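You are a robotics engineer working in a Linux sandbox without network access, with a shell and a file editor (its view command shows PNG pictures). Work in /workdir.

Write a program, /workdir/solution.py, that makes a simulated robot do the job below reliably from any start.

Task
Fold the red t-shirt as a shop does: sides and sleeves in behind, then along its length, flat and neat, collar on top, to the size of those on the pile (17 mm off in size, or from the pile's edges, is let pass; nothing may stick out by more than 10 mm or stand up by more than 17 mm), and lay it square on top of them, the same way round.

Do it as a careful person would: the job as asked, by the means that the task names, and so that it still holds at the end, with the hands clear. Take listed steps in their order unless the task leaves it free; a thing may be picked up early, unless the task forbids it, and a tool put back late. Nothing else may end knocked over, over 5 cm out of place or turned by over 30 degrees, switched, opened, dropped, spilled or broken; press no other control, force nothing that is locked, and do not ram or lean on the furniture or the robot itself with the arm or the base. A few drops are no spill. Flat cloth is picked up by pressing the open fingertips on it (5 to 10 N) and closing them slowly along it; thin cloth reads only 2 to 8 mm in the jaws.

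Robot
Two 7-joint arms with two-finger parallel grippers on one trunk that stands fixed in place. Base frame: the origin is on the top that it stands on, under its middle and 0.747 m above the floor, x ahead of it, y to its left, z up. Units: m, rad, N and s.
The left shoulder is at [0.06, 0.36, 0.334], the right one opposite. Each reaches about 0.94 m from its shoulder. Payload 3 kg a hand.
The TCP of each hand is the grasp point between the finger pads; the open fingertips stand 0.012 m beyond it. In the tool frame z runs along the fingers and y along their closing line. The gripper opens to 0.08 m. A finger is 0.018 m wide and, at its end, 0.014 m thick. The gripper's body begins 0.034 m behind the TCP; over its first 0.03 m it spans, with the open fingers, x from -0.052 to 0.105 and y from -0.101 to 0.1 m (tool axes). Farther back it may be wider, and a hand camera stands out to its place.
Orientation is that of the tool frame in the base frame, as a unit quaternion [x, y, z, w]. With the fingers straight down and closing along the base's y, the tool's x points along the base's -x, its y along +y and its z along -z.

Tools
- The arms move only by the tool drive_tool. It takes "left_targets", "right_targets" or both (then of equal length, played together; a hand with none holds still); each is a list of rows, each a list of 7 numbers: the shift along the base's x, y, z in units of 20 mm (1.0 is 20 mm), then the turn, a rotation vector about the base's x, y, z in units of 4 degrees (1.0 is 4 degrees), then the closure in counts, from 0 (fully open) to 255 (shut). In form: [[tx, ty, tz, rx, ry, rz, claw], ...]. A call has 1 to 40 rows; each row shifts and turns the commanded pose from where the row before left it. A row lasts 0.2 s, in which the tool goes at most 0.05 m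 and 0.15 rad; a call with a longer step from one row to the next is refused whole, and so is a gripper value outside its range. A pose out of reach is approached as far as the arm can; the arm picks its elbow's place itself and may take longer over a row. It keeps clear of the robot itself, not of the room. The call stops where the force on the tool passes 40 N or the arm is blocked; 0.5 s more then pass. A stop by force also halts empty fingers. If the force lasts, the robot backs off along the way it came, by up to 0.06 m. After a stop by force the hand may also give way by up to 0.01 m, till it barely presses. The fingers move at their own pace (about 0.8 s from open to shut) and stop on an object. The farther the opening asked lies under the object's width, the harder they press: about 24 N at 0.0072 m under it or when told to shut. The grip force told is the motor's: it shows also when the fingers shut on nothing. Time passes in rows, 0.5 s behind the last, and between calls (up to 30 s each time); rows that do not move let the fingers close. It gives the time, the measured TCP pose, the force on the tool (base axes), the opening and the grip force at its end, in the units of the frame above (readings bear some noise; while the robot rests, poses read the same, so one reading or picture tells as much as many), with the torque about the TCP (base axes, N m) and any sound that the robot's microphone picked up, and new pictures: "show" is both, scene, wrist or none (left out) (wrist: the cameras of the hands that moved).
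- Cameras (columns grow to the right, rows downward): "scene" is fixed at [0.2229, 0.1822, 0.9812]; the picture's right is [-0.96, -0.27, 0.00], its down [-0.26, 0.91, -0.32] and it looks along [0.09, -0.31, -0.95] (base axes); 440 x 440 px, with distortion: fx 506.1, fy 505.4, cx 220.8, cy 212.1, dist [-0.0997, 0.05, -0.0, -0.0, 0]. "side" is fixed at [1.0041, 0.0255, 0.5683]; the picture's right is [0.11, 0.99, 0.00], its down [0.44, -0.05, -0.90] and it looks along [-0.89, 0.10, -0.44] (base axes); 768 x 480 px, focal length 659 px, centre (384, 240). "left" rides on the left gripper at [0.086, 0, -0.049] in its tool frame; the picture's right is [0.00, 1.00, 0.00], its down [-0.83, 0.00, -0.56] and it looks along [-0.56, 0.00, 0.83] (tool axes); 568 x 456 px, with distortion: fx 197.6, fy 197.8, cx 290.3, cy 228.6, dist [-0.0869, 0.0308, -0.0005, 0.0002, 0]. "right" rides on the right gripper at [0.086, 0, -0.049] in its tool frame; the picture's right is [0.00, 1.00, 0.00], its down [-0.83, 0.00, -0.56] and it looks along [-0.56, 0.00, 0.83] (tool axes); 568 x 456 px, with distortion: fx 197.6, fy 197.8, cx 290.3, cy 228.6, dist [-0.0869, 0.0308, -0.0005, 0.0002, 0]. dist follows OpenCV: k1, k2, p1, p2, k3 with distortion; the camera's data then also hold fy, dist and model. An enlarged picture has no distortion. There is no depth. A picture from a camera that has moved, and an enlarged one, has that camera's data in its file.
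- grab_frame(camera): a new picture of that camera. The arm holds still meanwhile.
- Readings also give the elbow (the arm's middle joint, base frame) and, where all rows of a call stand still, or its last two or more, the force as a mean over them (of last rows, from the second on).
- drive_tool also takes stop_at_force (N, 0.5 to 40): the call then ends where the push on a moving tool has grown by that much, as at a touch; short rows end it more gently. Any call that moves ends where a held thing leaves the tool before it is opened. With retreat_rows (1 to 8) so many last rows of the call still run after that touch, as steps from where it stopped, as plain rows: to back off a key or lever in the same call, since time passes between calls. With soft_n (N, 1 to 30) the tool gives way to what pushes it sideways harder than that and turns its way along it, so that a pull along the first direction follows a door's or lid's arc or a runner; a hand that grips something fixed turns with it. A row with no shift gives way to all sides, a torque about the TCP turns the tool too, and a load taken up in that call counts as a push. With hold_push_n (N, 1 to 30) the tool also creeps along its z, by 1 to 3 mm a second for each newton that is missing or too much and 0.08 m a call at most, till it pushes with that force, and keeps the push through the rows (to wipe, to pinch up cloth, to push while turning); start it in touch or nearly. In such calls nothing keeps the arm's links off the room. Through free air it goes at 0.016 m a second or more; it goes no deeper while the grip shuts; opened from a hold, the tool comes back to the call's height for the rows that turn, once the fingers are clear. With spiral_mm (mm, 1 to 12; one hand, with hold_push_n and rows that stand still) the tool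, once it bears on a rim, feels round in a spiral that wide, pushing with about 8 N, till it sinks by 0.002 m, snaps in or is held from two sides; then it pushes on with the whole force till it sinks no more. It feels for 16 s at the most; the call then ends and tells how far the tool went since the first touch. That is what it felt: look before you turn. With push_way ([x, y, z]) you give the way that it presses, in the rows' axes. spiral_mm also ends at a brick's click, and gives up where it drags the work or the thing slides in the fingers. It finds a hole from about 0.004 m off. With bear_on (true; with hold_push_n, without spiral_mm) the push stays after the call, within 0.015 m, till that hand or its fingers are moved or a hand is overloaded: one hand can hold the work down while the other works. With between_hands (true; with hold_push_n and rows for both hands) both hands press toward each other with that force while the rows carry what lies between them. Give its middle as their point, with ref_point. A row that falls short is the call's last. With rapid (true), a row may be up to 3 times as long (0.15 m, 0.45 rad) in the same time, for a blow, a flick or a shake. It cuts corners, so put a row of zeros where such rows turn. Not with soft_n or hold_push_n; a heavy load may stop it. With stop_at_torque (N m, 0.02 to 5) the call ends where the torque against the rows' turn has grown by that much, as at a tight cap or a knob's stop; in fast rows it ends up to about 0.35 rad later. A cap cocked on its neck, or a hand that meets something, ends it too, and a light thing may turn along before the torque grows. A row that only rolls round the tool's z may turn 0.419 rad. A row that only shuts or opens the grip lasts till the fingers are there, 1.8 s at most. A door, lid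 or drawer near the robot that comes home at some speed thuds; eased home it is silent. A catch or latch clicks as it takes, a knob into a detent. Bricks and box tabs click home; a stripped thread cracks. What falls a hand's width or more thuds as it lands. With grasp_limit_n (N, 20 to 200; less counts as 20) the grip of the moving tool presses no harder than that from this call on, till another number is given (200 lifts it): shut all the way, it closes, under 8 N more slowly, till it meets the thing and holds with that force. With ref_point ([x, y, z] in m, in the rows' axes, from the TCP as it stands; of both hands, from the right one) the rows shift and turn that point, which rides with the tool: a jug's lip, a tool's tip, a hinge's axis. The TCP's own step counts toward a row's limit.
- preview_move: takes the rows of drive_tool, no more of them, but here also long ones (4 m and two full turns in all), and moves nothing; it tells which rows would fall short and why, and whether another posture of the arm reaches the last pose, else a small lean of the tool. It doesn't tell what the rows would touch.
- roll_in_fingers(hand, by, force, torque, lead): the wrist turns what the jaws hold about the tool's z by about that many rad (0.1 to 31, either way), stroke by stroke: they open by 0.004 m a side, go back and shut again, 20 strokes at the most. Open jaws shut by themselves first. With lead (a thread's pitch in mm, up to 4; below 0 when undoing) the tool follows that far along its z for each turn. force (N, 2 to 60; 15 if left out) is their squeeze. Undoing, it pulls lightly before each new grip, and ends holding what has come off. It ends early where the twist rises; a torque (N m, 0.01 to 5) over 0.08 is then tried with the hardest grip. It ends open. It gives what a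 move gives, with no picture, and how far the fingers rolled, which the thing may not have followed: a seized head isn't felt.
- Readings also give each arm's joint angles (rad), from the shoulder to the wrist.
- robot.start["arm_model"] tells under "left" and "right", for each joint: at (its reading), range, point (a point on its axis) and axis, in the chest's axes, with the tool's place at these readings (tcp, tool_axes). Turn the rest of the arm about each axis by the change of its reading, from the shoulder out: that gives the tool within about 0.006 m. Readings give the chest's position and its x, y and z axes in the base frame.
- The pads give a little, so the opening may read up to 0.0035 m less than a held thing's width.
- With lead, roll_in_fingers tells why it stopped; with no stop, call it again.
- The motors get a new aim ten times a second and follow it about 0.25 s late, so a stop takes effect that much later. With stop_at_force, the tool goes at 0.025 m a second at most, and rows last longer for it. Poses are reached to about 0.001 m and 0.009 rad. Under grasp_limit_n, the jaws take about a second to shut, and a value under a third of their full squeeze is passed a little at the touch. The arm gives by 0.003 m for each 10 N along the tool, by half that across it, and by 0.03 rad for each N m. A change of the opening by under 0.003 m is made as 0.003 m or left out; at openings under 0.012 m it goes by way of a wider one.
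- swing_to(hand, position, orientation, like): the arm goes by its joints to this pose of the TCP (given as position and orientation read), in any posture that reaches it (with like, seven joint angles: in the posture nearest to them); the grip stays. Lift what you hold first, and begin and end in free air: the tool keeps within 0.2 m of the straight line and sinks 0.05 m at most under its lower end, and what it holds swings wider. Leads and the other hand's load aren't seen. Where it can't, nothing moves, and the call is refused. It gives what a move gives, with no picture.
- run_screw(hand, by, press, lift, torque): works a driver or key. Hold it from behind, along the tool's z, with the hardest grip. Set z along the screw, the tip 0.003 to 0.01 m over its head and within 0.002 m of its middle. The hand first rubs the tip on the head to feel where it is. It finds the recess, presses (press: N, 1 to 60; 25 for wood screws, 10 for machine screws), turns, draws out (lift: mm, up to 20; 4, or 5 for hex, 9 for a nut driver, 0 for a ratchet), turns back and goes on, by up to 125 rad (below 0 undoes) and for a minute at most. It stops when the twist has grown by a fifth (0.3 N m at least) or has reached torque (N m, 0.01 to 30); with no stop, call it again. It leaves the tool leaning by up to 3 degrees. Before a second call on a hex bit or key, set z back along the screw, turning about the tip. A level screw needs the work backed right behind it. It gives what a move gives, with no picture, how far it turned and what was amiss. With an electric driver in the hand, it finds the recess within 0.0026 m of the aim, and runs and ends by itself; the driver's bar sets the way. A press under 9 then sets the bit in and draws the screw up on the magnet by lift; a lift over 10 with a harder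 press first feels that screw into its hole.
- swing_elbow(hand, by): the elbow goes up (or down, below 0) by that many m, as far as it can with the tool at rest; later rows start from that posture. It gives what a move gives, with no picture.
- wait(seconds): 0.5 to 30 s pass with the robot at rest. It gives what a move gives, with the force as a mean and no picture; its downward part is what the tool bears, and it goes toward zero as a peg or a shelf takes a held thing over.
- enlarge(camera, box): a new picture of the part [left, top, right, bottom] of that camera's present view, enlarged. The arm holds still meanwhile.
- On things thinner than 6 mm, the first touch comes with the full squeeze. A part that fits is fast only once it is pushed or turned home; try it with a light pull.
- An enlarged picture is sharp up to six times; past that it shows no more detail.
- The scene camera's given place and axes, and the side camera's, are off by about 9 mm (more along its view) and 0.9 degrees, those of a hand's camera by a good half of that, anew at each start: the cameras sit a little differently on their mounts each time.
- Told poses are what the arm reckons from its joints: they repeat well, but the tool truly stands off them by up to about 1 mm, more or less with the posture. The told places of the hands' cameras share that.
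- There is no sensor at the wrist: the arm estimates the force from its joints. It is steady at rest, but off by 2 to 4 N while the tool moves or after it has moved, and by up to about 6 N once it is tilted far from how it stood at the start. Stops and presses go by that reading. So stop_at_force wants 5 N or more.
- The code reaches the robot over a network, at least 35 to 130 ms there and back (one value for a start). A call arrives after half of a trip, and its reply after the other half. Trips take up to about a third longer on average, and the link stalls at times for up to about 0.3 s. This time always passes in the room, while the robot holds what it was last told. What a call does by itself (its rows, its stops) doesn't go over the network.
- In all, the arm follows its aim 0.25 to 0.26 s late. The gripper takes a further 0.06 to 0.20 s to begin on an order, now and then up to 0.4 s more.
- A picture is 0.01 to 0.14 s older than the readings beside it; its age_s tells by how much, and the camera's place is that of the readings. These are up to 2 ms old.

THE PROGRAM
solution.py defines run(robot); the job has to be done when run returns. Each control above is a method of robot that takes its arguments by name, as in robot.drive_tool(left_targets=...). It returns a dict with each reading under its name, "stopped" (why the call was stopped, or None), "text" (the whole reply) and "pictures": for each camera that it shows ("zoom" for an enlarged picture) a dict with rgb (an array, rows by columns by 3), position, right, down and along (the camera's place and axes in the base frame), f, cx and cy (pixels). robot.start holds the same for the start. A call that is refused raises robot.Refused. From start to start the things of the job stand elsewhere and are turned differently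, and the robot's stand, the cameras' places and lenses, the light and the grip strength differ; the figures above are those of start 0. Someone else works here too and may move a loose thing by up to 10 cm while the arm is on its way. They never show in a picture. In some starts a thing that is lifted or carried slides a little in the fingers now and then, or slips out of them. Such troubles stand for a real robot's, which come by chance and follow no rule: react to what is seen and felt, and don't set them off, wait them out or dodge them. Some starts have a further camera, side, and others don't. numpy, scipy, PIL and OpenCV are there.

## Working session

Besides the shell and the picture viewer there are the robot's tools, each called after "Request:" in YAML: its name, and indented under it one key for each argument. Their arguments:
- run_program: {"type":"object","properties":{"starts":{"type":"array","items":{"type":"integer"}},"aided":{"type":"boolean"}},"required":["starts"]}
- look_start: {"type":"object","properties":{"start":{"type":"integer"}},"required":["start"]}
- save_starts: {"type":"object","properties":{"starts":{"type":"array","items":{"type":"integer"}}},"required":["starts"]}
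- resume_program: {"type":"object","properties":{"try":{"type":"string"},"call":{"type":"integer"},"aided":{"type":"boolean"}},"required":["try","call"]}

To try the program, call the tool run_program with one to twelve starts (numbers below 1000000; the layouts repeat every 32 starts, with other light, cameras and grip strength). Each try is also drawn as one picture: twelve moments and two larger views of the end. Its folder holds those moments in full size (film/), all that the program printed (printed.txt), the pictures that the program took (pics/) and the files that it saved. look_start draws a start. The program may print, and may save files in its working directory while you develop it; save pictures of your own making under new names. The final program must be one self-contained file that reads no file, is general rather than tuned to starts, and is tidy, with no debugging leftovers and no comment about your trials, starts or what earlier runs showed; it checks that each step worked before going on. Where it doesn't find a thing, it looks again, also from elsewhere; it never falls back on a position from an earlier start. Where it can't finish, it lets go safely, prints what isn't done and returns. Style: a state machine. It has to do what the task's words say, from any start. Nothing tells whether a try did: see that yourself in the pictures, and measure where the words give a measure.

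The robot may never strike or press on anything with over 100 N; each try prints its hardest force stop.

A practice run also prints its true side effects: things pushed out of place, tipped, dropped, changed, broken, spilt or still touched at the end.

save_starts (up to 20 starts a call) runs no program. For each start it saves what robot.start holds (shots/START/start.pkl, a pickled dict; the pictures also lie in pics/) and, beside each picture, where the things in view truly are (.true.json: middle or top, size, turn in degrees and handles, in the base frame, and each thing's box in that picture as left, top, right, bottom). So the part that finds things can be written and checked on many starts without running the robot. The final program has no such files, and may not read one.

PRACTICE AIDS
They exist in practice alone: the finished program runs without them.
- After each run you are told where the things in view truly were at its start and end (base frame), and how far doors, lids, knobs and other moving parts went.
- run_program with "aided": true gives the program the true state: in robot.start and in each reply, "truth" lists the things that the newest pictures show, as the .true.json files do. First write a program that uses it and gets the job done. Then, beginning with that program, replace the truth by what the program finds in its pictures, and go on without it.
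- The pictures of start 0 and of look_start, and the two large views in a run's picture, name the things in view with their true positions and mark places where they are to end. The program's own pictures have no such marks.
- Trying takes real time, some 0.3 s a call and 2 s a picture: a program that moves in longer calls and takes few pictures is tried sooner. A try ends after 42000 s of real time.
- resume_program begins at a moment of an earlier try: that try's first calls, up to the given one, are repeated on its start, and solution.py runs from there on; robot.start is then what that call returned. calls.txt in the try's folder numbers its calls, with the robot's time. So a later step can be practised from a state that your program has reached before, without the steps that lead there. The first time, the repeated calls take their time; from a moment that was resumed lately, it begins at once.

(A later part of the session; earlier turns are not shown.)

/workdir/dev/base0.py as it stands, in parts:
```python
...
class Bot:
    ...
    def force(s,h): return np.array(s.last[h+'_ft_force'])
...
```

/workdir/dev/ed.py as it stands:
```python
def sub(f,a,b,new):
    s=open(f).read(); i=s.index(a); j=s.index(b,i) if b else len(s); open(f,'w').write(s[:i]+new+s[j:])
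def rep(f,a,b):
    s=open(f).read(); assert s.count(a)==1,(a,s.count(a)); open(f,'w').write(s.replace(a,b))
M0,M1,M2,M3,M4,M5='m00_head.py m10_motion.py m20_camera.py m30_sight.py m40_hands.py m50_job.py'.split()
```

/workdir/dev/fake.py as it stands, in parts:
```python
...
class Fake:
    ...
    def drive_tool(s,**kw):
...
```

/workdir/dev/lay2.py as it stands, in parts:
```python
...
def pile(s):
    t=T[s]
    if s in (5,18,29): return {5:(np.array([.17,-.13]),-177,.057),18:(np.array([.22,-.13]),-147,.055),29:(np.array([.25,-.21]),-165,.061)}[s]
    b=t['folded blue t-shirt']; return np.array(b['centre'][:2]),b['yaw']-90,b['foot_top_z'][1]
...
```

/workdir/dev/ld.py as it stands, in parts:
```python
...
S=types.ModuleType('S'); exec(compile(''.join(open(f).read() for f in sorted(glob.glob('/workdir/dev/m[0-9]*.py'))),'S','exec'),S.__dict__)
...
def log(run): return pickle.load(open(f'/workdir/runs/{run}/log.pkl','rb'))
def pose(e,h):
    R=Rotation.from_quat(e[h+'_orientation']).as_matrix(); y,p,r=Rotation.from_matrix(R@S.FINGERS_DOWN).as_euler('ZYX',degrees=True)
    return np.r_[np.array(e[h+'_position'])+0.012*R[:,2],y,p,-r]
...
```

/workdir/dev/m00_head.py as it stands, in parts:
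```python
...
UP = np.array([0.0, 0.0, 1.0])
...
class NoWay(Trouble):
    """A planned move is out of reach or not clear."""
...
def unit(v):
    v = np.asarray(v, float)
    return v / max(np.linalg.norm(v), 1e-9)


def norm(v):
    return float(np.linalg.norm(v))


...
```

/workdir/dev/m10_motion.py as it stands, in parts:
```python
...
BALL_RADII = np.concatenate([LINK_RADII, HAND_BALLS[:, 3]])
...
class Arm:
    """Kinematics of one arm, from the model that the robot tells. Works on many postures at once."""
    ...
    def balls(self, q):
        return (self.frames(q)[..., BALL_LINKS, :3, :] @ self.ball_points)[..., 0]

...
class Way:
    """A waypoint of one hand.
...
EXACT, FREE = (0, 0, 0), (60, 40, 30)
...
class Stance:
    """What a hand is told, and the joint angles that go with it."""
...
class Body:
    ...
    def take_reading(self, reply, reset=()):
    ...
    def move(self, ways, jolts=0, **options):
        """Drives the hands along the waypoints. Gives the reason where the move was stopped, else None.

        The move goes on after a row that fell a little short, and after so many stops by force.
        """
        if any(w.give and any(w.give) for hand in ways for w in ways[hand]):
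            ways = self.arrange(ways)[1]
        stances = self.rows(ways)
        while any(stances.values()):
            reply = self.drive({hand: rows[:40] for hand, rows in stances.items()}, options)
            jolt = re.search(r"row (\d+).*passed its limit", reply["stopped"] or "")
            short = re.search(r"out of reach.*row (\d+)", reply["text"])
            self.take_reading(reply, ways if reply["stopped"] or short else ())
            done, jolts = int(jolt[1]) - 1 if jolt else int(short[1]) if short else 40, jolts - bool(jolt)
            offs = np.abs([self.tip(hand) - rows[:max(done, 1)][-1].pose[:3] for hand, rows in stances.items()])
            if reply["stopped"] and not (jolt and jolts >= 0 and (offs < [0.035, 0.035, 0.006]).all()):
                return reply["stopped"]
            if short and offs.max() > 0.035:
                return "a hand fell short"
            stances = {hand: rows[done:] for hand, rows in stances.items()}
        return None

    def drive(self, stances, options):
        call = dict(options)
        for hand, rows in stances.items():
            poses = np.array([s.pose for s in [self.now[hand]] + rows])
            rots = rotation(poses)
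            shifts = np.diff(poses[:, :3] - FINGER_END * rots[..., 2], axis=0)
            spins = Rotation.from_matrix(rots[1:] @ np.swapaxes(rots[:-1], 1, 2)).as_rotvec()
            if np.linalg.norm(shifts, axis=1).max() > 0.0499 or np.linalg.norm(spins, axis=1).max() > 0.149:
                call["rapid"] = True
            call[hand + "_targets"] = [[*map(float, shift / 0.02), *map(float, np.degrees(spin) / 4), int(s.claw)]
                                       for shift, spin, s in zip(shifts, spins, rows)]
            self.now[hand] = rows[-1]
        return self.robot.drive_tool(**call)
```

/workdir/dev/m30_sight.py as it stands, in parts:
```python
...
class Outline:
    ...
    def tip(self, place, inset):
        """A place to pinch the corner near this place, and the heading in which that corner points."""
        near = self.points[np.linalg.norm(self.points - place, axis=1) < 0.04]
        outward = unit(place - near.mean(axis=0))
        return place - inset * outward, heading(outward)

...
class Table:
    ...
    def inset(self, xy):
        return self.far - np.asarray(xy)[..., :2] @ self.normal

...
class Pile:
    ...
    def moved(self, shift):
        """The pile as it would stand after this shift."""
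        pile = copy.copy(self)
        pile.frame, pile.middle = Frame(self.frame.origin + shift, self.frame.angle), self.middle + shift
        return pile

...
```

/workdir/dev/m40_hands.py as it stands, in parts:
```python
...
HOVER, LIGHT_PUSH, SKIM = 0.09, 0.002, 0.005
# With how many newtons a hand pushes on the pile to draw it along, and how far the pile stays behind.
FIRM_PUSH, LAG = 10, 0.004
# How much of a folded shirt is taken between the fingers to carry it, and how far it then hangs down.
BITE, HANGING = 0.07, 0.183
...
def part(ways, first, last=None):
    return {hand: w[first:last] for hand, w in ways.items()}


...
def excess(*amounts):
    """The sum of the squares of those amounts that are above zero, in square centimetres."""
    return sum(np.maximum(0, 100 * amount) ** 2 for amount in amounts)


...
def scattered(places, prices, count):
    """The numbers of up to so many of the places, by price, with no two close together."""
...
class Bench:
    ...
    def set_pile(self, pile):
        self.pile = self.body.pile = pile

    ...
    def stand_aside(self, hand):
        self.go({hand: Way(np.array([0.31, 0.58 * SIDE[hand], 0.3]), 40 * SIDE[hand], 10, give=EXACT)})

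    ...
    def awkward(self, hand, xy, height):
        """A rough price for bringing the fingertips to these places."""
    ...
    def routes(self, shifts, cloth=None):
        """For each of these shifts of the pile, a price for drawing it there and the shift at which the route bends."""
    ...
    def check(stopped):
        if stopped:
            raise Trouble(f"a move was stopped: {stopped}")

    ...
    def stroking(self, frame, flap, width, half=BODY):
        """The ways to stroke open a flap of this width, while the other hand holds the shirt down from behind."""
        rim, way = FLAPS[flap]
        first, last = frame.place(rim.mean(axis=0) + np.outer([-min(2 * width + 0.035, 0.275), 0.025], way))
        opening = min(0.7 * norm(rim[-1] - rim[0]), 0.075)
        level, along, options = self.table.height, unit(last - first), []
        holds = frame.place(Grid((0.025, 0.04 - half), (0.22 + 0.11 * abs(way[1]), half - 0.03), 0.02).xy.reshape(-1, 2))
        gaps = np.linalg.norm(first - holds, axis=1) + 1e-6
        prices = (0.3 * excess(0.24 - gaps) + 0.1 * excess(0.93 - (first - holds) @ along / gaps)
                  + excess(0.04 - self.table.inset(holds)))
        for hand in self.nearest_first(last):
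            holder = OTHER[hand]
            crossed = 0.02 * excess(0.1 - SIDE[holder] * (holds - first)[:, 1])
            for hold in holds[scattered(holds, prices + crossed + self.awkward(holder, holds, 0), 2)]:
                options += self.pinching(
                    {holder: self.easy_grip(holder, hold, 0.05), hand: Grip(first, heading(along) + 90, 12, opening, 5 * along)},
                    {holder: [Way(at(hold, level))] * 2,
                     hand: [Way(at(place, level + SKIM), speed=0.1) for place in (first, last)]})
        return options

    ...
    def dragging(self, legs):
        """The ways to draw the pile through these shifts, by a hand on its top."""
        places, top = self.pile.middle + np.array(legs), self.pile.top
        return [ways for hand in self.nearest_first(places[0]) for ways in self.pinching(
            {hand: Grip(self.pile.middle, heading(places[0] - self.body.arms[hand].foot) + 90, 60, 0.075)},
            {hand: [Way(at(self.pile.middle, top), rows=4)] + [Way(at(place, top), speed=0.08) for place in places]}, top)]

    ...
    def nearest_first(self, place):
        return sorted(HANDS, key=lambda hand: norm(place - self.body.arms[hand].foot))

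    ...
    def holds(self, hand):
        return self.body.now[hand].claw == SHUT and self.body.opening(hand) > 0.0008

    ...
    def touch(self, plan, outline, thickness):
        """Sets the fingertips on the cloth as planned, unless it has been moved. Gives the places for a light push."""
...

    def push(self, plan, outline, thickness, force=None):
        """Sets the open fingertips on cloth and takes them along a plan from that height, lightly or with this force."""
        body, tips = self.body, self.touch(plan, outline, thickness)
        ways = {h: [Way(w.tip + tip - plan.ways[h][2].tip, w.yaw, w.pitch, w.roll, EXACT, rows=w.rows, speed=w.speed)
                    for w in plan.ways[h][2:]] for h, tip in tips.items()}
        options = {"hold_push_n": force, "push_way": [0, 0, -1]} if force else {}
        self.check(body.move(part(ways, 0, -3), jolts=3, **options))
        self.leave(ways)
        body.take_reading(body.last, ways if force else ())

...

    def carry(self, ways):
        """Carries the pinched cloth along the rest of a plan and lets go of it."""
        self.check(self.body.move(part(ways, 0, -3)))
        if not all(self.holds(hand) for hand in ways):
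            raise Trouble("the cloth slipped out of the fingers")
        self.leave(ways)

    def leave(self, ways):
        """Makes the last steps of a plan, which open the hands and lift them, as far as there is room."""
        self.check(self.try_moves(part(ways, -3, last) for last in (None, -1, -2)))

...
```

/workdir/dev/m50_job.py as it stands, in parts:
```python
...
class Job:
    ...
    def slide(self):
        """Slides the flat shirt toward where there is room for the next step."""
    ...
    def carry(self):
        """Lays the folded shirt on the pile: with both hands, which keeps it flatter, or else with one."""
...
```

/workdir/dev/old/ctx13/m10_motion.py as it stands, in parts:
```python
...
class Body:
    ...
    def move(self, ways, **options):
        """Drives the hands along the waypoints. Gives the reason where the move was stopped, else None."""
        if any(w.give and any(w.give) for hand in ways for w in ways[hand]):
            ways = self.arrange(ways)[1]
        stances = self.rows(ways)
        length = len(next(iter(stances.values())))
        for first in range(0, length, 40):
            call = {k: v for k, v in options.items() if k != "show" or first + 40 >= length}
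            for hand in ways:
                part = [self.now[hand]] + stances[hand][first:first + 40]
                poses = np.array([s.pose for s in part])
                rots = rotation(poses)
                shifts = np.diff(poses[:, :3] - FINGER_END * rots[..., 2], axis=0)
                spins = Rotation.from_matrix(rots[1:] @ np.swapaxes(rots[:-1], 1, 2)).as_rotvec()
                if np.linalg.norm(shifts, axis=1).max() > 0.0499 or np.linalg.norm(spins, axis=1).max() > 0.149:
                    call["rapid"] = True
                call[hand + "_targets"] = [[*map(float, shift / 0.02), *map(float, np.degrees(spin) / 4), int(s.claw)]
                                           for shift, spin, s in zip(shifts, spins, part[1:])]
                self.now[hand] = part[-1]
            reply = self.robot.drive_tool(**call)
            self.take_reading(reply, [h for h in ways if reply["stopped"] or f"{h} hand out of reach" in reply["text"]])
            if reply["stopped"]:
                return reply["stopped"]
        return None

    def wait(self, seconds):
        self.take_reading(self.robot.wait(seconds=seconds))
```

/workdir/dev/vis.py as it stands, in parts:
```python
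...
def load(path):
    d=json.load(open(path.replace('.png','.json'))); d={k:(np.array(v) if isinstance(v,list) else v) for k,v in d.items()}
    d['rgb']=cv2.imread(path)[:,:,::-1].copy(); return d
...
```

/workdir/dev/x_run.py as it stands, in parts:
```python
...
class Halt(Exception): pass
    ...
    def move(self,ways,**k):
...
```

```bash
cd /workdir/dev; cat t37.py; cat c13.py; cat mk.py; cat c12.py | head -80; ls /workdir/runs | cut -c1-3 | uniq | tail -20 | tr '\n' ' '
```

```text
"""drags of the pile"""
from ld import *
import re
for a in sys.argv[1:]:
  for f in sorted(glob.glob(f'../runs/{a}*/notes.txt')):
    run=f[8:-10]; st=[(int(l.split()[0][1:]),l.split()[2]) for l in open(f) if l[0]=='#' and len(l.split())>2]; L=None
    for (n,s),(m,_) in zip(st,st[1:]):
        if s in('make_room','fetch_pile') and m>n:
            L=L or log(run); prev=None
            for e in L[n:m]:
                if e['call']!='drive_tool': continue
                for h in S.HANDS:
                    r=e['kw'].get(h+'_targets')
                    if r and len(r)>3 and prev and len(prev['kw'].get(h+'_targets') or [])==1:
                        r=np.array(r); P=pose(prev,h); k=int(np.argmax(np.abs(r[:,:2]).sum(1)>.1)); d=S.heading(r[k,:2]); x=re.search(r'at (\d+) N',e['stopped'] or '')
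                        print(run[:3],run[9:],s[:4],h[0],'r',round(S.norm(P[:2]-[.06,.36*S.SIDE[h]]),2),'pitch',round(P[4]),'dir-yaw',round(S.wrap(d-P[3])),'dir-out',round(S.wrap(d-S.heading(P[:2]-[.06,.36*S.SIDE[h]]))),'dz',round(20*r[0,2],1),'F0',prev[h+'_ft_force'][2],'F1',e[h+'_ft_force'],'STOP '+x[1] if x else '')
                prev=e
def go(job):
    b=job.bench; body=job.body; s=job.survey
    while s.__name__!='make_room': s=s()
    cloth=b.look(); h=b.nearest_first(b.pile.middle)[0]; out=unit(b.pile.middle-body.arms[h].foot); home=b.pile.middle
    ring=np.array([0.13*direction(a) for a in range(0,360,15)]); shift=ring[np.argmin(b.routes(ring,cloth)[0]+b.awkward(h,home+ring,.05)+30*np.abs(ring@out))]
    def true():
        t=[t for t in b.robot.grab_frame(camera=h)['truth'] if 'blue' in t['name']][0]; return np.array(t['centre'][:2]),t['yaw']
    b.look_down(home,b.pile.top); p0,a0=true()
    for i in range(16):
        F=globals()['FIRM_PUSH']=(10,13)[(i//2)%2]; sh=shift if norm(b.pile.middle-home)<0.05 else home-b.pile.middle
        try:
            n=len(_notes); b.drag(sh,0.004,cloth); p,a=true(); d=p-p0; stops=[x[-100:-85] for x in _notes[n:] if x.startswith('STOP')]
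            note('DRAG',F,round(1000*(d-sh)@unit(sh)),round(abs(a-a0),1),len(stops),round(1000*b.yielded(h),1)); b.set_pile(b.pile.moved(d-sh)); p0,a0=p,a
        except Trouble as e: note('PRINT',F,e); b.let_go(); b.measure_pile(); p0,a0=true()
"""mk.py [final] | [CONF-expr] [TRY n] [extra.py]: builds solution.py (n = Spy number of a move call with a snapshot)"""
import sys,glob,pickle,zlib,base64,os,re
os.chdir('/workdir/dev'); src=''.join(open(f).read() for f in sorted(glob.glob('m[0-9]*.py'))); a=sys.argv[1:]
if a[:1]!=['final']:
    snaps={}; extra=''.join(open(x).read() for x in a if x.endswith('.py')); a=[x for x in a if not x.endswith('.py')]
    if len(a)>2:
        d=pickle.load(open(f'../runs/{a[1]}/snaps.pkl','rb'))[int(a[2])]; snaps[d['t']]=base64.b64encode(zlib.compress(pickle.dumps(d))).decode()
        L=pickle.load(open(f'../runs/{a[1]}/log.pkl','rb')); n=len(open(f'../runs/{a[1]}/calls.txt').read().strip().split('\n')); print('resume',a[1],'at call',n-len(L)+int(a[2]),d['state'])
    src+=open('x_dev.py').read()+open('x_run.py').read()+extra+f'\nCONF=dict({a[0] if a else ""})\nSNAPS={snaps!r}\n'
open('../solution.py','w').write(src)
def views(job):
    b=job.body; p=job.bench.pile; h=job.bench.nearest_first(p.middle)[0]; r=job.bench.robot
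    note('pile',p.middle,p.frame.angle,p.size,p.top); note(r.T); n=0
    for a in (0,-45*SIDE[h],90*SIDE[h],-80*SIDE[h]):
        try: peek(job,h,at(p.middle+0.27*direction(a),p.top+0.12),p.middle,-38); shoot(job,h,at(p.middle,p.top),0.15); n+=1
        except Trouble as e: pass
        if n>1: break
def go(job):
    try: job.run()
    except Halt: note('HALT')
    if job.outline is not None and job.bench.pile.beside(job.outline.middle)<0.02 or 'back in' in job.undone: job.bench.look_at_pile(is_red); views(job)

def truths(job,tag):
    r=job.bench.robot
    for name in ('blue','yellow','green'):
        t=[t for e in r.log for t in e.get('truth') or [] if name in t['name']][-1]; note(tag,name,t['centre'],t['yaw'],t['tilt'],t['size'],t['foot_top_z'])
    note(tag,r.T)
def go2(job):
    go(job); note('VIEWS',job.bench.robot.n)
    if 'back in' in job.undone:
        truths(job,'BEFORE'); CONF['wall']=1e9
        try:
            s=job.inspect(); note('next',s.__name__); s(); job.bench.look_at_pile(is_blue); job.bench.look()
        except Trouble as e: note('PRINT redo',e); job.bench.let_go()
        truths(job,'AFTER')
FREE_STATES='locate_pile check_packet fetch_pile carry check_pile pat return_pile finish'.split()
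067 068 069 070 071 072 073 074 075 076 077 078 079 080 081 082 083 084 085 086 
```

```bash
cd /workdir/dev; sed "s/s in('make_room','fetch_pile')/s in('return_pile',)/" t37.py > t45.py; python3 t45.py 07 08 | cut -c1-160
```

```text
074 196 retu r r 0.34 pitch 18 dir-yaw -116 dir-out -128 dz -2.7 F0 5.4 F1 [3.3, 4.2, 4.6] 
076 262 retu l r 0.28 pitch 24 dir-yaw -95 dir-out -117 dz -2.9 F0 2.6 F1 [1.8, 3.0, 4.1] 
077 303 retu l r 0.31 pitch 32 dir-yaw 35 dir-out 74 dz -5.5 F0 3.5 F1 [4.5, 0.0, 8.2] 
077 315 retu l r 0.29 pitch 27 dir-yaw 164 dir-out 178 dz -5.3 F0 7.8 F1 [5.7, -2.6, 15.3] 
078 321 retu l r 0.32 pitch 24 dir-yaw 75 dir-out 103 dz -6.2 F0 4.7 F1 [8.5, -0.2, 14.6] 
078 330 retu l r 0.33 pitch 12 dir-yaw 102 dir-out 114 dz -5.5 F0 4.6 F1 [5.1, -4.9, 15.9] 
078 346 retu r r 0.33 pitch 20 dir-yaw -106 dir-out -126 dz -4.8 F0 8.2 F1 [6.0, 4.4, 13.8] 
078 349 retu r r 0.37 pitch 30 dir-yaw 81 dir-out 119 dz -5.9 F0 6.0 F1 [8.2, 0.3, 16.3] 
079 359 retu r r 0.37 pitch 8 dir-yaw -100 dir-out -112 dz -4.6 F0 6.5 F1 [3.7, 7.8, 12.5] 
079 363 retu l r 0.29 pitch 28 dir-yaw 49 dir-out 73 dz -5.8 F0 5.7 F1 [6.1, -1.5, 10.1] 
079 366 retu l r 0.3 pitch 16 dir-yaw 99 dir-out 106 dz -5.6 F0 4.2 F1 [4.1, -4.8, 13.3] 
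079 367 retu l r 0.3 pitch 32 dir-yaw 38 dir-out 73 dz -5.7 F0 4.5 F1 [9.5, -0.1, 15.8] 
079 369 retu l r 0.28 pitch 18 dir-yaw 39 dir-out 45 dz -6.1 F0 4.3 F1 [-2.3, -4.9, 14.8] 
079 375 retu l r 0.33 pitch 12 dir-yaw 87 dir-out 99 dz -6.1 F0 4.6 F1 [1.8, -3.9, 13.1] 
079 379 retu l r 0.25 pitch 26 dir-yaw -91 dir-out -101 dz -5.4 F0 8.1 F1 [0.6, 8.1, 15.2] 
079 380 retu l r 0.37 pitch 8 dir-yaw -131 dir-out -136 dz -5.2 F0 4.4 F1 [2.7, 1.5, 12.9] 
086 420 retu r r 0.3 pitch 16 dir-yaw -126 dir-out -128 dz -0.5 F0 6.3 F1 [2.9, 4.6, 7.2] 
086 421 retu r r 0.31 pitch 26 dir-yaw 47 dir-out 100 dz -0.7 F0 4.9 F1 [3.5, -0.2, 10.7] 
086 427 retu l r 0.29 pitch 30 dir-yaw 54 dir-out 74 dz 0.4 F0 10.0 F1 [6.2, 0.5, 9.0] 
086 428 retu r r 0.43 pitch 2 dir-yaw -103 dir-out -126 dz 0.5 F0 5.9 F1 [1.5, 6.2, 11.6] 
086 430 retu l r 0.3 pitch 16 dir-yaw 99 dir-out 108 dz -0.3 F0 5.4 F1 [4.1, -3.1, 9.9] 
086 433 retu l r 0.29 pitch 18 dir-yaw 39 dir-out 45 dz -0.2 F0 7.9 F1 [-2.3, -1.7, 9.9] 
086 434 retu r r 0.47 pitch 17 dir-yaw 114 dir-out 142 dz -1.0 F0 5.3 F1 [5.2, -3.9, 10.8] 
086 436 retu r r 0.43 pitch 24 dir-yaw -109 dir-out -144 dz -0.6 F0 5.8 F1 [0.2, 1.6, 10.1] 
086 445 retu r r 0.37 pitch 29 dir-yaw 80 dir-out 120 dz -0.6 F0 7.2 F1 [-0.5, 1.7, 0.3] 
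086 445 retu r r 0.33 pitch 30 dir-yaw 88 dir-out 114 dz -1.1 F0 4.4 F1 [4.1, 1.1, 10.4] 
086 445 retu r r 0.26 pitch 30 dir-yaw 63 dir-out 76 dz -0.6 F0 6.3 F1 [1.5, 1.1, 7.2] 
086 445 retu r r 0.25 pitch 30 dir-yaw 63 dir-out 75 dz -0.3 F0 6.5 F1 [-0.1, 1.2, 1.2] 
086 445 retu r r 0.24 pitch 30 dir-yaw 63 dir-out 72 dz -0.3 F0 5.6 F1 [2.0, 1.1, 7.0] 
086 445 retu r r 0.34 pitch 30 dir-yaw 65 dir-out 92 dz -0.8 F0 6.4 F1 [3.9, 0.3, 10.1] 
```

```bash
cd /workdir/dev; sed -n 1,75p m10_motion.py; cat ld.py; grep -n -B6 -A12 "blocked" ../runs/086_start434/notes.txt | cut -c1-200
```

```text
# ----------------------------------------------------------------------------------------------
# Arms: kinematics, clearance and motion
#
# A pose is six numbers: the place of the fingertips, then yaw, pitch and roll in degrees. With all
# angles zero the fingers point down and close along y, and the camera is on the side of the robot.
# Pitch tips the wrist away from the camera, roll tips it along the closing line.
# ----------------------------------------------------------------------------------------------

FINGER_END = 0.012
FINGERS_DOWN = np.diag([-1.0, 1.0, -1.0])
# Balls round the wrist, gripper, camera and fingers, in the tool frame: x, y, z, radius.
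HAND_BALLS = np.array([
    [0, 0, -0.235, 0.055], [0, 0, -0.185, 0.055], [0, 0, -0.13, 0.062],
    [0, 0.07, -0.068, 0.038], [0, -0.07, -0.068, 0.038], [0, 0.025, -0.068, 0.038],
    [0, -0.025, -0.068, 0.038], [-0.032, 0, -0.066, 0.026], [0.05, 0, -0.08, 0.025],
    [0.086, 0, -0.058, 0.025], [0, 0.03, -0.015, 0.024], [0, -0.03, -0.015, 0.024]])
# The lowest corners of the gripper's body and camera, in the tool frame.
HAND_CORNERS = np.array([[x, side * y, -0.034] for side in (1, -1)
                         for x, y in ((-0.052, 0.02), (-0.025, 0.1), (0.025, 0.1), (0.105, 0.025))])
LINK_RADII = np.array([0.085, 0.075, 0.07, 0.07, 0.07, 0.068, 0.068, 0.068, 0.065] + [0.052] * 6)
BALL_RADII = np.concatenate([LINK_RADII, HAND_BALLS[:, 3]])
BALL_LINKS = [0, 0, 0, 0, 1, 1, 2, 2, 3] + [4] * 6 + [6] * len(HAND_BALLS)
COLUMN, MOVING, FOREARM, HAND = slice(0, 4), slice(4, None), slice(9, len(LINK_RADII)), slice(len(LINK_RADII), None)
# The camera mast on the robot's stand, as balls: x, y, z, radius.
MAST_BALLS = np.array([[0, 0, 0.03, 0.06], [0.03, 0, 0.09, 0.04]]
                      + [[-0.02 - 0.1 * z, 0, z, 0.04] for z in np.arange(0.12, 0.95, 0.07)])


def rotation(poses):
    """Orientation matrices of poses."""
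    angles = np.asarray(poses)[..., 3:] * [1, 1, -1]
    matrices = Rotation.from_euler("ZYX", angles.reshape(-1, 3), degrees=True).as_matrix() @ FINGERS_DOWN
    return matrices.reshape(angles.shape[:-1] + (3, 3))


def ball_gap(a, radii_a, b, radii_b):
    """Least gap between two sets of balls; leading axes are kept."""
    square = (a * a).sum(-1)[..., :, None] + (b * b).sum(-1)[..., None, :] - 2 * a @ np.swapaxes(b, -1, -2)
    return (np.sqrt(np.maximum(square, 0)) - radii_a[:, None] - radii_b).min(axis=(-1, -2))


class Arm:
    """Kinematics of one arm, from the model that the robot tells. Works on many postures at once."""

    def __init__(self, model, chest):
        self.zero = np.array(model["at"])
        self.limits = np.array(model["range"])
        self.limits[3, 0] = 0.75  # a stretched elbow counts as the joint's end
        points, axes = np.array(model["point"]) + chest, np.array([unit(a) for a in model["axis"]])
        self.foot, self.sense = points[0, :2], np.sign(axes[0, 2])
        self.joints = np.stack([np.c_[points, np.ones(7)], np.c_[axes, np.zeros(7)]], -1)
        self.twists = np.zeros((7, 4, 4))
        self.twists[:, :3, :3] = np.cross(np.eye(3), axes[:, None])
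        self.twists[:, :3, 3] = np.cross(points, axes)
        self.squares = self.twists @ self.twists
        self.tool = np.eye(4)
        self.tool[:3, :3] = Rotation.from_matrix(np.array(model["tool_axes"]).T).as_matrix()
        self.tool[:3, 3] = np.array(model["tcp"]) + chest
        shoulder, elbow, wrist = points[1], points[3], points[4]
        fore = axes[4] * np.sign(axes[4] @ (wrist - elbow))
        balls = [at(shoulder, 0.08), at(shoulder, 0.2), shoulder + 0.055 * axes[1], shoulder - 0.055 * axes[1],
                 (shoulder + points[2]) / 2, 0.8 * points[2] + 0.2 * shoulder,
                 elbow + 0.045 * axes[3], elbow - 0.045 * axes[3], wrist - 0.27 * fore]
        balls += [wrist - back * fore + side * wide * axes[5]
                  for back, wide in ((0.17, 0.05), (0.085, 0.065), (0.0, 0.065)) for side in (1, -1)]
        balls += list(self.tool[:3, 3] + HAND_BALLS[:, :3] @ self.tool[:3, :3].T)
        self.ball_points = np.c_[balls, np.ones(len(balls))][..., None]

    def frames(self, q):
        turned = (q - self.zero)[..., None, None]
        frames = np.eye(4) + np.sin(turned) * self.twists + (1 - np.cos(turned)) * self.squares
        for i in range(1, 7):
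            frames[..., i, :, :] = frames[..., i - 1, :, :] @ frames[..., i, :, :]
"""loads the program's modules and saved pictures"""
import glob,types,pickle,cv2,numpy as np,sys,os
from scipy.spatial.transform import Rotation
S=types.ModuleType('S'); exec(compile(''.join(open(f).read() for f in sorted(glob.glob('/workdir/dev/m[0-9]*.py'))),'S','exec'),S.__dict__)
def raw(f):
    d=pickle.load(open(f,'rb')); d['rgb']=cv2.imdecode(d['jpg'],1)[:,:,::-1]; return d
def pic(f): return S.Picture(raw(f))
def log(run): return pickle.load(open(f'/workdir/runs/{run}/log.pkl','rb'))
def pose(e,h):
    R=Rotation.from_quat(e[h+'_orientation']).as_matrix(); y,p,r=Rotation.from_matrix(R@S.FINGERS_DOWN).as_euler('ZYX',degrees=True)
    return np.r_[np.array(e[h+'_position'])+0.012*R[:,2],y,p,-r]
def dec(o):
    if isinstance(o,tuple) and len(o)==3 and isinstance(o[0],str) and o[0]=='@':
        x=object.__new__(getattr(S,o[1])); x.__dict__.update(dec(o[2])); return x
    if isinstance(o,dict): return {k:dec(v) for k,v in o.items()}
    return o
def snaps(run): return dec(pickle.load(open(f'/workdir/runs/{run}/snaps.pkl','rb')))
def sheet(ims,cols,w,h,out='/workdir/v/a.png'):
    rows=(len(ims)+cols-1)//cols; o=np.zeros((rows*h,cols*w,3),np.uint8)
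    for i,im in enumerate(ims):
        im,txt=im if isinstance(im,tuple) else (im,'')
        s=min(w/im.shape[1],h/im.shape[0]); im=cv2.resize(np.ascontiguousarray(im),(int(im.shape[1]*s),int(im.shape[0]*s)),interpolation=cv2.INTER_AREA)
        for k,t in enumerate(txt.split('\n')): cv2.putText(im,t,(3,13+14*k),0,0.42,(0,0,0),3); cv2.putText(im,t,(3,13+14*k),0,0.42,(255,255,0),1)
        o[i//cols*h:i//cols*h+im.shape[0],i%cols*w:i%cols*w+im.shape[1]]=im
    cv2.imwrite(out,o[:,:,::-1])
S.Table.leeway=0.05
32-#150 (m146) smooth t 216.7 w 1325 open 0.64 top 0.032
33-#150 (m146) slide t 216.7 w 1328 open 0.64 top 0.032
34-   plan 0 cost 3.9 l [0.537, 0.156][-23, 8]->[0.329, 0.113, -0.006][2, 8, 0] r [0.345, 0.012][82, 4]->[0.216, -0.099, -0.006][107, 4, 0]
35-#158 (m158) inspect t 231.1 w 1431 open 0.65 top 0.033
36-#163 (m159) smooth t 234.6 w 1436 open 0.65 top 0.033
37-   plan 0 cost 18.0 r [0.257, -0.149][37, 12]->[0.257, -0.149, -0.006][37, 12, 0] l [0.295, -0.007][-137, -13]->[0.511, 0.2, -0.001][-137, -13, 0]
38:STOP 168 stopped in row 7 (left hand): the arm was blocked (arm near the other arm); the commanded pose is now the measured one
39:PRINT smooth: a move was stopped: stopped in row 7 (left hand): the arm was blocked (arm near the other arm); the commanded pose is now the measured one
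40-#168 (m168) recover t 243.7 w 1451 open 0.65 top 0.033
41-#171 (m171) inspect t 248.1 w 1464 open 0.65 top 0.033
42-#176 (m172) smooth t 252.1 w 1469 open 0.65 top 0.033
43-   plan 0 cost 17.9 r [0.257, -0.149][37, 12]->[0.257, -0.149, -0.006][37, 12, 0] l [0.294, -0.007][-137, -13]->[0.511, 0.201, -0.001][-137, -13, 0]
44-STOP 184 stopped in row 14 (right hand): the force on the tool passed its limit at 48 N (the readings are from after the stop); the commanded pose is now the measured one
45-STOP 185 stopped in row 4 (right hand): the force on the tool passed its limit at 63 N (the readings are from after the stop); the commanded pose is now the measured one
46-#187 (m187) inspect t 269.2 w 1591 open 0.84 top 0.035
47-#192 (m188) smooth t 273.8 w 1597 open 0.84 top 0.035
48-#192 (m188) inspect t 273.8 w 1603 open 0.84 top 0.035
49-#196 (m188) smooth t 273.8 w 1609 open 0.84 top 0.035
50-#196 (m188) inspect t 273.8 w 1614 open 0.84 top 0.035
51-#200 (m188) spread t 273.8 w 1620 open 0.84 top 0.035
```

```bash
cd /workdir/dev; sed -n 75,160p m10_motion.py; cat > /tmp/w/x.py <<'E'
from ld import *
L=log('086_start434')
st=pickle.load(open(glob.glob('/workdir/shots/*/start.pkl')[0],'rb'))
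arms={h:S.Arm(st['arm_model'][h],np.array(st['chest position'])) for h in S.HANDS}
for i in list(range(162,187)):
    e=L[i]
    if e['call'] not in('drive_tool','swing_to'): continue
    b={h:arms[h].balls(np.array(e[h+'_joint angles'])) for h in S.HANDS}
    d=np.linalg.norm(b['left'][:,None]-b['right'],axis=-1)-S.BALL_RADII[:,None]-S.BALL_RADII
    print(i+1,e['call'],[len(e['kw'].get(h+'_targets') or []) for h in S.HANDS],round(d.min(),3),np.unravel_index(d.argmin(),d.shape),np.round(pose(e,'left'),3),np.round(pose(e,'right'),3),e['left_ft_force'],e['right_ft_force'])
E
python3 - < /tmp/w/x.py | sed 's/np.int64//g; s/  */ /g' | cut -c1-260
```

```text
            frames[..., i, :, :] = frames[..., i - 1, :, :] @ frames[..., i, :, :]
        return frames

    def balls(self, q):
        return (self.frames(q)[..., BALL_LINKS, :3, :] @ self.ball_points)[..., 0]

    def slack(self, q):
        """How far each joint is from its nearer end, and the arm from having shoulder and wrist straight at once."""
        bent = 0.6 * np.hypot(q[..., 1:2], q[..., 5:6]) + 0.04
        return np.concatenate([np.minimum(q - self.limits[:, 0], self.limits[:, 1] - q), bent], -1)

    def follow(self, q, paths, rounds):
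        """Joint angles along paths of poses, reached by the least joint motion as the robot does it."""
        rots = rotation(paths)
        places = paths[..., :3] - FINGER_END * rots[..., 2]
        q = np.tile(q, (len(paths), 1))
        joints, misses = np.empty(paths.shape[:2] + (7,)), np.empty(paths.shape[:2])
        for step in range(paths.shape[1]):
            for _ in range(rounds):
                frames = self.frames(q)
                tool = frames[:, 6] @ self.tool
                spin = rots[:, step] @ np.swapaxes(tool[:, :3, :3], 1, 2)
                error = np.concatenate([places[:, step] - tool[:, :3, 3],
                                        (spin[:, [2, 0, 1], [1, 2, 0]] - spin[:, [1, 2, 0], [2, 0, 1]]) / 2], 1)
                lines = frames[:, :, :3] @ self.joints
                lever, axes = tool[:, None, :3, 3] - lines[..., 0], lines[..., 1]
                jacobian = np.concatenate([axes[..., [1, 2, 0]] * lever[..., [2, 0, 1]]
                                           - axes[..., [2, 0, 1]] * lever[..., [1, 2, 0]], axes], 2)
                pull = np.linalg.solve(np.swapaxes(jacobian, 1, 2) @ jacobian + 1e-4 * np.eye(6), error[..., None])
                q = q + np.clip((jacobian @ pull)[..., 0], -0.6, 0.6)
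            joints[:, step], misses[:, step] = q, np.linalg.norm(error, axis=1)
        return joints, misses

    def posture(self, pose, swivel=0.0):
        """Easy joint angles for a pose, with the elbow swung aside by about so many rad."""
        bearing = heading(pose[:2] - self.foot)
        roll = self.limits[6].mean() + math.radians(
            wrap(self.sense * (bearing - pose[3]) - math.degrees(self.limits[6].mean())))
        seed = np.array([self.sense * math.radians(bearing) - 0.9 * swivel, 0.3, swivel, 2.2, 0.0, 1.0, roll])
        return self.follow(seed, pose[None, None], 12)[0][0, 0]


class Way:
    """A waypoint of one hand.

    Without a place the hand stays where it is. Without a yaw it keeps the one it has, plus spin.
    give tells by how many degrees yaw, pitch and roll may depart from these wishes at little cost;
    with give=None the whole orientation stays as it was, but for spin. lean tips the wrist along
    the base's x and y by so many degrees, whatever the yaw.
    """

    def __init__(self, tip=None, yaw=None, pitch=0.0, roll=0.0, give=None, spin=0.0, lean=(0.0, 0.0),
                 claw=None, rows=1, speed=0.24):
        self.tip, self.yaw, self.pitch, self.roll, self.give = tip, yaw, pitch, roll, give
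        self.spin, self.lean, self.claw, self.rows, self.speed = spin, lean, claw, rows, speed


EXACT, FREE = (0, 0, 0), (60, 40, 30)
# What has to be left to each limit: to be at ease, the step that makes a unit of strain, in a plan, and at the least.
MARGINS = {"reach": (0.18, 0.06, 0.04, 0.02), "aim": (-0.02, 0.01, -0.006, -0.008), "room": (0.035, 0.012, 0.008, -0.004),
           "gap": (0.035, 0.01, 0.014, 0.0), "floor": (0.014, 0.005, 0.002, 0.0)}
# Where a swing may end short of its goal: how much farther apart, what share of the way back to rest, and how much higher.
DETOURS = ((0, 0, 0), (0.05, 0, 0.12), (0.12, 0, 0.2), (0.1, 0.5, 0.1), (0, 1, 0), (0.1, 1, 0.1))
# First guesses of the search for orientations: shares of the give in yaw, pitch and roll of both hands.
SCATTER = np.random.default_rng(0).normal(0.0, 0.5, (48, 6))


def rest_place(hand):
    return np.array([0.42, 0.2 * SIDE[hand], 0.36])


class Stance:
    """What a hand is told, and the joint angles that go with it."""

    def __init__(self, pose, claw, q):
        self.pose, self.claw, self.q = pose, claw, q


class Plan:
    """The chosen one of several moves: its number, cost and waypoints, and the stances at the first of them."""

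    def __init__(self, index, cost, ways, first):
        self.index, self.cost, self.ways, self.first = index, cost, ways, first


class Body:
164 swing_to [0, 0] 0.25 ((19), (15)) [ 0.419 0.199 0.439 0.439 14.819 0.174] [ 0.257 -0.148 0.083 37.194 12.132 0.038] [-0.6, -1.3, -1.0] [0.3, -1.5, 0.9]
165 swing_to [0, 0] 0.024 ((22), (18)) [ 2.95000e-01 -7.00000e-03 8.30000e-02 -1.37501e+02 -1.35170e+01
 8.30000e-02] [ 0.257 -0.148 0.083 37.194 12.132 0.038] [0.4, -0.6, 0.2] [0.4, -1.4, 0.9]
168 drive_tool [7, 7] 0.024 ((22), (18)) [ 2.91000e-01 -1.00000e-02 9.00000e-03 -1.37076e+02 -1.34860e+01
 2.41000e-01] [ 2.5400e-01 -1.5200e-01 8.0000e-03 3.7058e+01 1.2088e+01 -5.6000e-02] [0.0, -1.2, -0.1] [-3.5, 0.7, -0.1]
169 drive_tool [1, 1] 0.024 ((22), (18)) [ 2.91000e-01 -1.00000e-02 9.00000e-03 -1.37076e+02 -1.34860e+01
 2.41000e-01] [ 2.5400e-01 -1.5200e-01 8.0000e-03 3.7194e+01 1.2132e+01 3.8000e-02] [0.1, -1.2, -0.1] [-3.6, 0.6, -0.1]
170 drive_tool [5, 0] 0.044 ((18), (15)) [ 3.01000e-01 2.90000e-02 1.94000e-01 -1.28061e+02 -1.01780e+01
 1.64300e+00] [ 2.5400e-01 -1.5200e-01 8.0000e-03 3.7194e+01 1.2132e+01 3.8000e-02] [0.7, -2.2, -2.5] [-3.3, 0.4, 0.4]
171 drive_tool [0, 5] 0.045 ((18), (16)) [ 3.02000e-01 2.90000e-02 1.94000e-01 -1.28166e+02 -1.01840e+01
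 1.63500e+00] [ 0.244 -0.19 0.194 33.927 41.605 -2.256] [0.4, -2.4, -2.9] [-1.9, -2.2, -0.5]
172 drive_tool [17, 17] 0.184 ((19), (18)) [ 0.42 0.2 0.439 0.102 15.174 0.102] [ 0.42 -0.199 0.439 -0.031 15.174 0.235] [-0.2, -1.6, -1.1] [-2.7, -1.7, -1.1]
177 drive_tool [18, 18] 0.024 ((22), (18)) [ 2.94000e-01 -7.00000e-03 8.30000e-02 -1.37355e+02 -1.34190e+01
 5.90000e-02] [ 0.257 -0.149 0.084 37.301 12.02 0.064] [0.0, -0.5, 1.0] [-0.8, -1.8, 1.5]
180 drive_tool [7, 7] 0.024 ((22), (18)) [ 2.91000e-01 -9.00000e-03 3.00000e-03 -1.37246e+02 -1.34140e+01
 7.20000e-02] [ 2.5500e-01 -1.5100e-01 4.0000e-03 3.7510e+01 1.2049e+01 1.5100e-01] [0.2, -2.0, 1.0] [-1.5, 0.2, 1.3]
181 drive_tool [1, 1] 0.023 ((22), (18)) [ 2.92000e-01 -9.00000e-03 2.00000e-03 -1.37246e+02 -1.34140e+01
 7.20000e-02] [ 2.5500e-01 -1.5000e-01 2.0000e-03 3.7510e+01 1.2049e+01 1.5100e-01] [-0.6, -1.4, 2.2] [-0.4, -0.3, 2.1]
182 drive_tool [1, 1] 0.023 ((22), (18)) [ 2.91000e-01 -9.00000e-03 -1.00000e-03 -1.37246e+02 -1.34140e+01
 7.20000e-02] [ 2.5500e-01 -1.5100e-01 -1.0000e-03 3.7657e+01 1.2057e+01 1.3600e-01] [-0.2, -1.3, 0.9] [0.5, -1.2, 0.8]
183 drive_tool [1, 1] 0.024 ((22), (18)) [ 2.92000e-01 -9.00000e-03 -2.00000e-03 -1.37246e+02 -1.34140e+01
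 7.20000e-02] [ 2.5500e-01 -1.5100e-01 -3.0000e-03 3.7559e+01 1.2024e+01 3.7000e-02] [-1.4, -1.8, 4.5] [-0.2, -1.7, 3.7]
184 drive_tool [17, 17] 0.132 ((14), (15)) [ 4.32000e-01 1.27000e-01 1.00000e-03 -1.37258e+02 -1.34550e+01
 -3.70000e-02] [ 2.5500e-01 -1.5000e-01 -3.0000e-03 3.7559e+01 1.2024e+01 3.7000e-02] [-0.2, -0.8, -0.3] [0.1, 0.5, 4.3]
185 drive_tool [4, 4] 0.224 ((14), (15)) [ 5.08000e-01 1.98000e-01 1.00000e-03 -1.37258e+02 -1.34550e+01
 -3.70000e-02] [ 2.5500e-01 -1.5000e-01 -3.0000e-03 3.7525e+01 1.1760e+01 5.0000e-03] [-1.3, -1.7, -1.6] [-0.6, 0.1, 4.8]
186 drive_tool [1, 1] 0.226 ((14), (15)) [ 5.08000e-01 1.98000e-01 1.00000e-03 -1.37246e+02 -1.34140e+01
 7.20000e-02] [ 2.5500e-01 -1.5000e-01 -3.0000e-03 3.7635e+01 1.1396e+01 -4.0000e-03] [-1.3, -1.7, -0.8] [-0.5, 0.1, 7.7]
187 drive_tool [4, 4] 0.207 ((14), (15)) [ 4.93000e-01 1.98000e-01 1.10000e-01 -1.43283e+02 -1.45390e+01
 7.40200e+00] [ 0.279 -0.157 0.1 31.521 10.167 6.82 ] [-1.0, -0.7, -2.2] [-0.7, 0.0, 0.0]
```

```bash
cd /workdir/dev; mkdir -p old/ctx19; cp m[0-9]*.py old/ctx19/; cat > /tmp/w/x.py <<'E'
from ed import *
sub(M1,'''        The move goes on after a row that fell a little short, and after so many stops by force.''','''        if any(w.give and any(w.give) for hand in ways''','''        The move goes on after a row that fell a little short, and after so many stops by force.
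        """
''')
rep(M1,'''            stances = {hand: rows[done:] for hand, rows in stances.items()}
        return None
''','''            stances = {hand: [self.now[hand].raised(rise) for rise in EASING_OFF if jolt] + rows[done:]
                       for hand, rows in stances.items()}
        return None
''')
rep(M1,'''        self.pose, self.claw, self.q = pose, claw, q
''','''        self.pose, self.claw, self.q = pose, claw, q

    def raised(self, by):
        return Stance(self.pose + [0, 0, by, 0, 0, 0], self.claw, self.q)
''')
rep(M1,'''# First guesses of the search''','''# How far the fingertips are lifted, row by row, to end a judder that has stopped a move.
EASING_OFF = (0.005, 0.005, 0.005, 0.002, 0.0)
# First guesses of the search''')
rep(M1,'''            self.now[hand] = rows[-1]
        return self.robot.drive_tool(**call)
''','''        try:
            reply = self.robot.drive_tool(**call)
        except self.robot.Refused as refusal:
            raise NoWay(f"the robot refused a move: {refusal}") from refusal
        self.now.update({hand: rows[-1] for hand, rows in stances.items()})
        return reply
''')
rep(M4,'''# With how many newtons a hand pushes on the pile to draw it along, and how far the pile stays behind.
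FIRM_PUSH, LAG = 10, 0.004
''','''# How a hand pushes on the pile to draw it along, and how far the pile stays behind.
FIRM_PUSH, LAG = {"hold_push_n": 10, "push_way": [0, 0, -1]}, 0.004
# How much deeper than for a light push it goes instead where the shirt lies on the pile, so that the shirt doesn't slide.
DENT = 0.005
''')
sub(M4,'    def push(self, plan, outline, thickness, force=None):','    def carry(self, ways):','''    def bear_on(self, plan, outline, thickness, deeper=0.0):
        """Sets the open fingertips on cloth. Gives the rest of the plan at the height of a light push, or so much deeper."""
        tips = self.touch(plan, outline, thickness)
        return {h: [Way(w.tip + tip - plan.ways[h][2].tip - deeper * UP, w.yaw, w.pitch, w.roll, EXACT, rows=w.rows, speed=w.speed)
                    for w in plan.ways[h][2:]] for h, tip in tips.items()}

    def push(self, plan, outline, thickness):
        """Takes the open fingertips along a plan while they bear lightly on the cloth."""
        ways = self.bear_on(plan, outline, thickness)
        self.check(self.body.move(part(ways, 0, -3), jolts=2))
        self.leave(ways)

    def drag(self, shift, thickness, cloth=None):
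        """Draws the pile along by this shift: round the outline of the shirt on the table, or else with the shirt on it."""
        body, bend = self.body, self.routes(shift[None], cloth)[1][0]
        self.stand_aside(self.nearest_first(self.pile.middle + bend)[1])
        plan = body.plan(self.dragging((bend, shift + LAG * unit(shift - bend))))
        ways, (hand,) = self.bear_on(plan, None, thickness, 0.0 if cloth else DENT), plan.ways
        stopped = body.move(part(ways, 0, -3), **FIRM_PUSH if cloth else {})
        self.set_pile(self.pile.moved((body.tip(hand) - ways[hand][0].tip)[:2] if stopped else shift))
        self.check(stopped)
        self.leave(ways)
        body.take_reading(body.last, ways)

''')
rep(M4,'''        prices = (0.3 * excess(0.24 - gaps) + 0.1 * excess(0.93 - (first - holds) @ along / gaps)
                  + excess(0.04 - self.table.inset(holds)))
''','''        prices = (0.3 * excess(0.24 - gaps) + 0.1 * excess(0.93 - (first - holds) @ along / gaps)
                  + excess(0.04 - self.table.inset(holds), 0.17 - gaps))
''')
rep(M4,'''            for hold in holds[scattered(holds, prices + crossed + self.awkward(holder, holds, 0), 2)]:
''','''            # Fingertips that bear on the table for long judder if they are close to their arm's foot.
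            close = 0.5 * excess(0.33 - np.linalg.norm(holds - self.body.arms[holder].foot, axis=1))
            for hold in holds[scattered(holds, prices + crossed + close + self.awkward(holder, holds, 0), 2)]:
''')
E
python3 - < /tmp/w/x.py; grep -n "set_pile\|def moved" -A3 m30_sight.py | head -20; grep -n "def distance" -A8 m30_sight.py; cat x_run.py | head -90
```

```text
300:    def moved(self, shift):
301-        """The pile as it would stand after this shift."""
302-        pile = copy.copy(self)
303-        pile.frame, pile.middle = Frame(self.frame.origin + shift, self.frame.angle), self.middle + shift
314:    def distance(self, points):
315-        return np.maximum(self.beside(points), points[..., 2] - self.top)


# ---- development harness ----
import base64, zlib, traceback
def _enc(o):
    if isinstance(o,(Table,Pile,Frame)): return ('@',type(o).__name__,_enc(o.__dict__))
    if isinstance(o,dict): return {k:_enc(v) for k,v in o.items()}
    return o
def _dec(o):
    if isinstance(o,tuple) and len(o)==3 and isinstance(o[0],str) and o[0]=='@':
        x=object.__new__(globals()[o[1]]); x.__dict__.update(_dec(o[2])); return x
    if isinstance(o,dict): return {k:_dec(v) for k,v in o.items()}
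    return o
class Halt(Exception): pass
def peek(job,h,eye,target,pitch=-35):
    job.bench.go({h:Way(np.array(eye,float),heading(np.array(target[:2])-eye[:2]),pitch,give=EXACT)})
def shoot(job,h,c,r):
    P=job.body.now[h].pose; R=rotation(P); d=dict(job.bench.robot.start['pictures'].get(h) or dict(rgb=np.zeros((456,568,3)),f=197.6,cx=290,cy=228))
    d.update(position=P[:3]+R@[0.086,0,-0.061],right=R@[0,1,0],down=R@[-.83,0,-.56],along=R@[-.56,0,.83])
    job.bench.enlarged(h,Picture(d),np.array(c)+r*np.vstack([np.eye(3),-np.eye(3)]))
def run(robot):
    r=Spy(robot); job=Job(r); b=job.body; snaps={}; counts={}; r.job=job
    for key,blob in SNAPS.items():
        if len(SNAPS)==1 or abs(key-robot.start['t'])<1e-6:
            d=pickle.loads(zlib.decompress(base64.b64decode(blob))); snaps[0]=d; pickle.dump(snaps,open('snaps.pkl','wb')); d=_dec(d)
            job.__dict__.update(d['job']); job.bench.__dict__.update(d['bench']); b.walls=d['walls']; b.table=job.bench.table.height; b.pile=job.bench.pile
            for h in HANDS: b.now[h].claw=d['claw'][h]
            job.resume=getattr(job,CONF.get('state') or {**dict.fromkeys('smooth lay_by_hem spread draw_out gather turn_round'.split(),'inspect'),**dict.fromkeys('fold_side fold_length'.split(),'check_folds'),**dict.fromkeys('carry fetch_pile'.split(),'check_packet')}.get(d['state'],d['state']))
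    def wrapstate(name):
        f=getattr(Job,name)
        def g(self):
            counts[name]=counts.get(name,0)+1
            if self.bench.pile is not None:
                snaps.setdefault(r.moved,_enc(dict(state=name,job={k:v for k,v in self.__dict__.items() if k not in('bench','body','outline','resume')},claw={h:b.now[h].claw for h in HANDS},
                    bench={k:v for k,v in self.bench.__dict__.items() if k not in('robot','body')},walls=b.walls,t=b.last['t'])))
                pickle.dump(snaps,open('snaps.pkl','wb'))
            T=r.T; note(f'#{r.n} (m{r.moved}) {name} t',b.last['t'],'w',round(time.time()-r.t0),*(['open',T['lies_open'],'top',T['top_z']] if T else []))
            if counts[name]>CONF.get('most',{}).get(name,999) or (b.last['t']-robot.start['t']>CONF.get('seconds',1e9) or time.time()-r.t0>CONF.get('wall',1e9)) and name not in CONF.get('free',()): raise Halt
            return f(self)
        g.__name__=name; setattr(Job,name,g)
    for name in STATES:
        if hasattr(Job,name): wrapstate(name)
    job.resume=getattr(job,job.resume.__name__)
    begin0=Body.begin
    def begin(self,P):
        if len(next(iter(P.ways.values())))>4: note('   plan',P.index,'cost',round(P.cost,1),*[f'{h[0]} {np.round(w[2].tip[:2],3).tolist()}{[round(a) for a in (w[2].yaw,w[2].pitch)]}->{np.round(w[-3].tip,3).tolist()}{[round(a) for a in (w[-3].yaw,w[-3].pitch,w[-3].roll)]}' for h,w in P.ways.items()])
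        return begin0(self,P)
    Body.begin=begin
    move0=Body.move
    def move(self,ways,**k):
        if any(w.claw==SHUT for v in ways.values() for w in v): note('   press',*[f"{h[0]} z{self.tip(h)[2]-self.table-tip_rise(self.now[h].pose[4]):.4f} y{job.bench.yielded(h):.4f} F{self.last[h+'_ft_force']}" for h in ways])
        n=len(next(iter(ways.values())))
        if CONF.get('watch') and getattr(job,'watching',None) and len(ways)==1 and job.watching not in ways and job.bench.holds(*ways) and all(w.give==EXACT for v in ways.values() for w in v):
            for i in range(n):
                s=move0(self,part(ways,i,i+1),**k); c=self.tip(*ways); shoot(job,job.watching,at(c,max(c[2]-0.1,0.08)),0.2)
                if s: return s
            return s
        if CONF.get('film') and n>4 and all(w.give==EXACT for v in ways.values() for w in v):
            for i in range(0,n,CONF['film']):
                s=move0(self,part(ways,i,i+CONF['film']),**k); r.grab_frame(camera='side')
                if s: return s
            return s
        s=move0(self,ways,**k)
        if any(w.claw==SHUT for v in ways.values() for w in v): note('   shut',*[self.opening(h) for h in ways])
        if 'stop_at_force' in k: note('   touch',*[f"{h[0]} {np.round(self.tip(h),4).tolist()} F{self.last[h+'_ft_force']}" for h in ways])
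        return s
    Body.move=move
    globals()['print']=lambda *a:(note('PRINT',*a),__import__('builtins').print(*a))
    try: CONF.get('go',Job.run)(job)
    except Halt: note('HALT')
    except Exception: note('CRASH',traceback.format_exc()); raise
    note('END t',b.last['t'],'w',round(time.time()-r.t0))
STATES='survey gauge align_cameras make_room size_up locate_pile measure_pile inspect gather draw_out turn_round spread lay_by_hem smooth fold_side check_folds slide fold_length check_packet fetch_pile return_pile carry check_pile pat relay nudge search recover give_up finish'.split()
```

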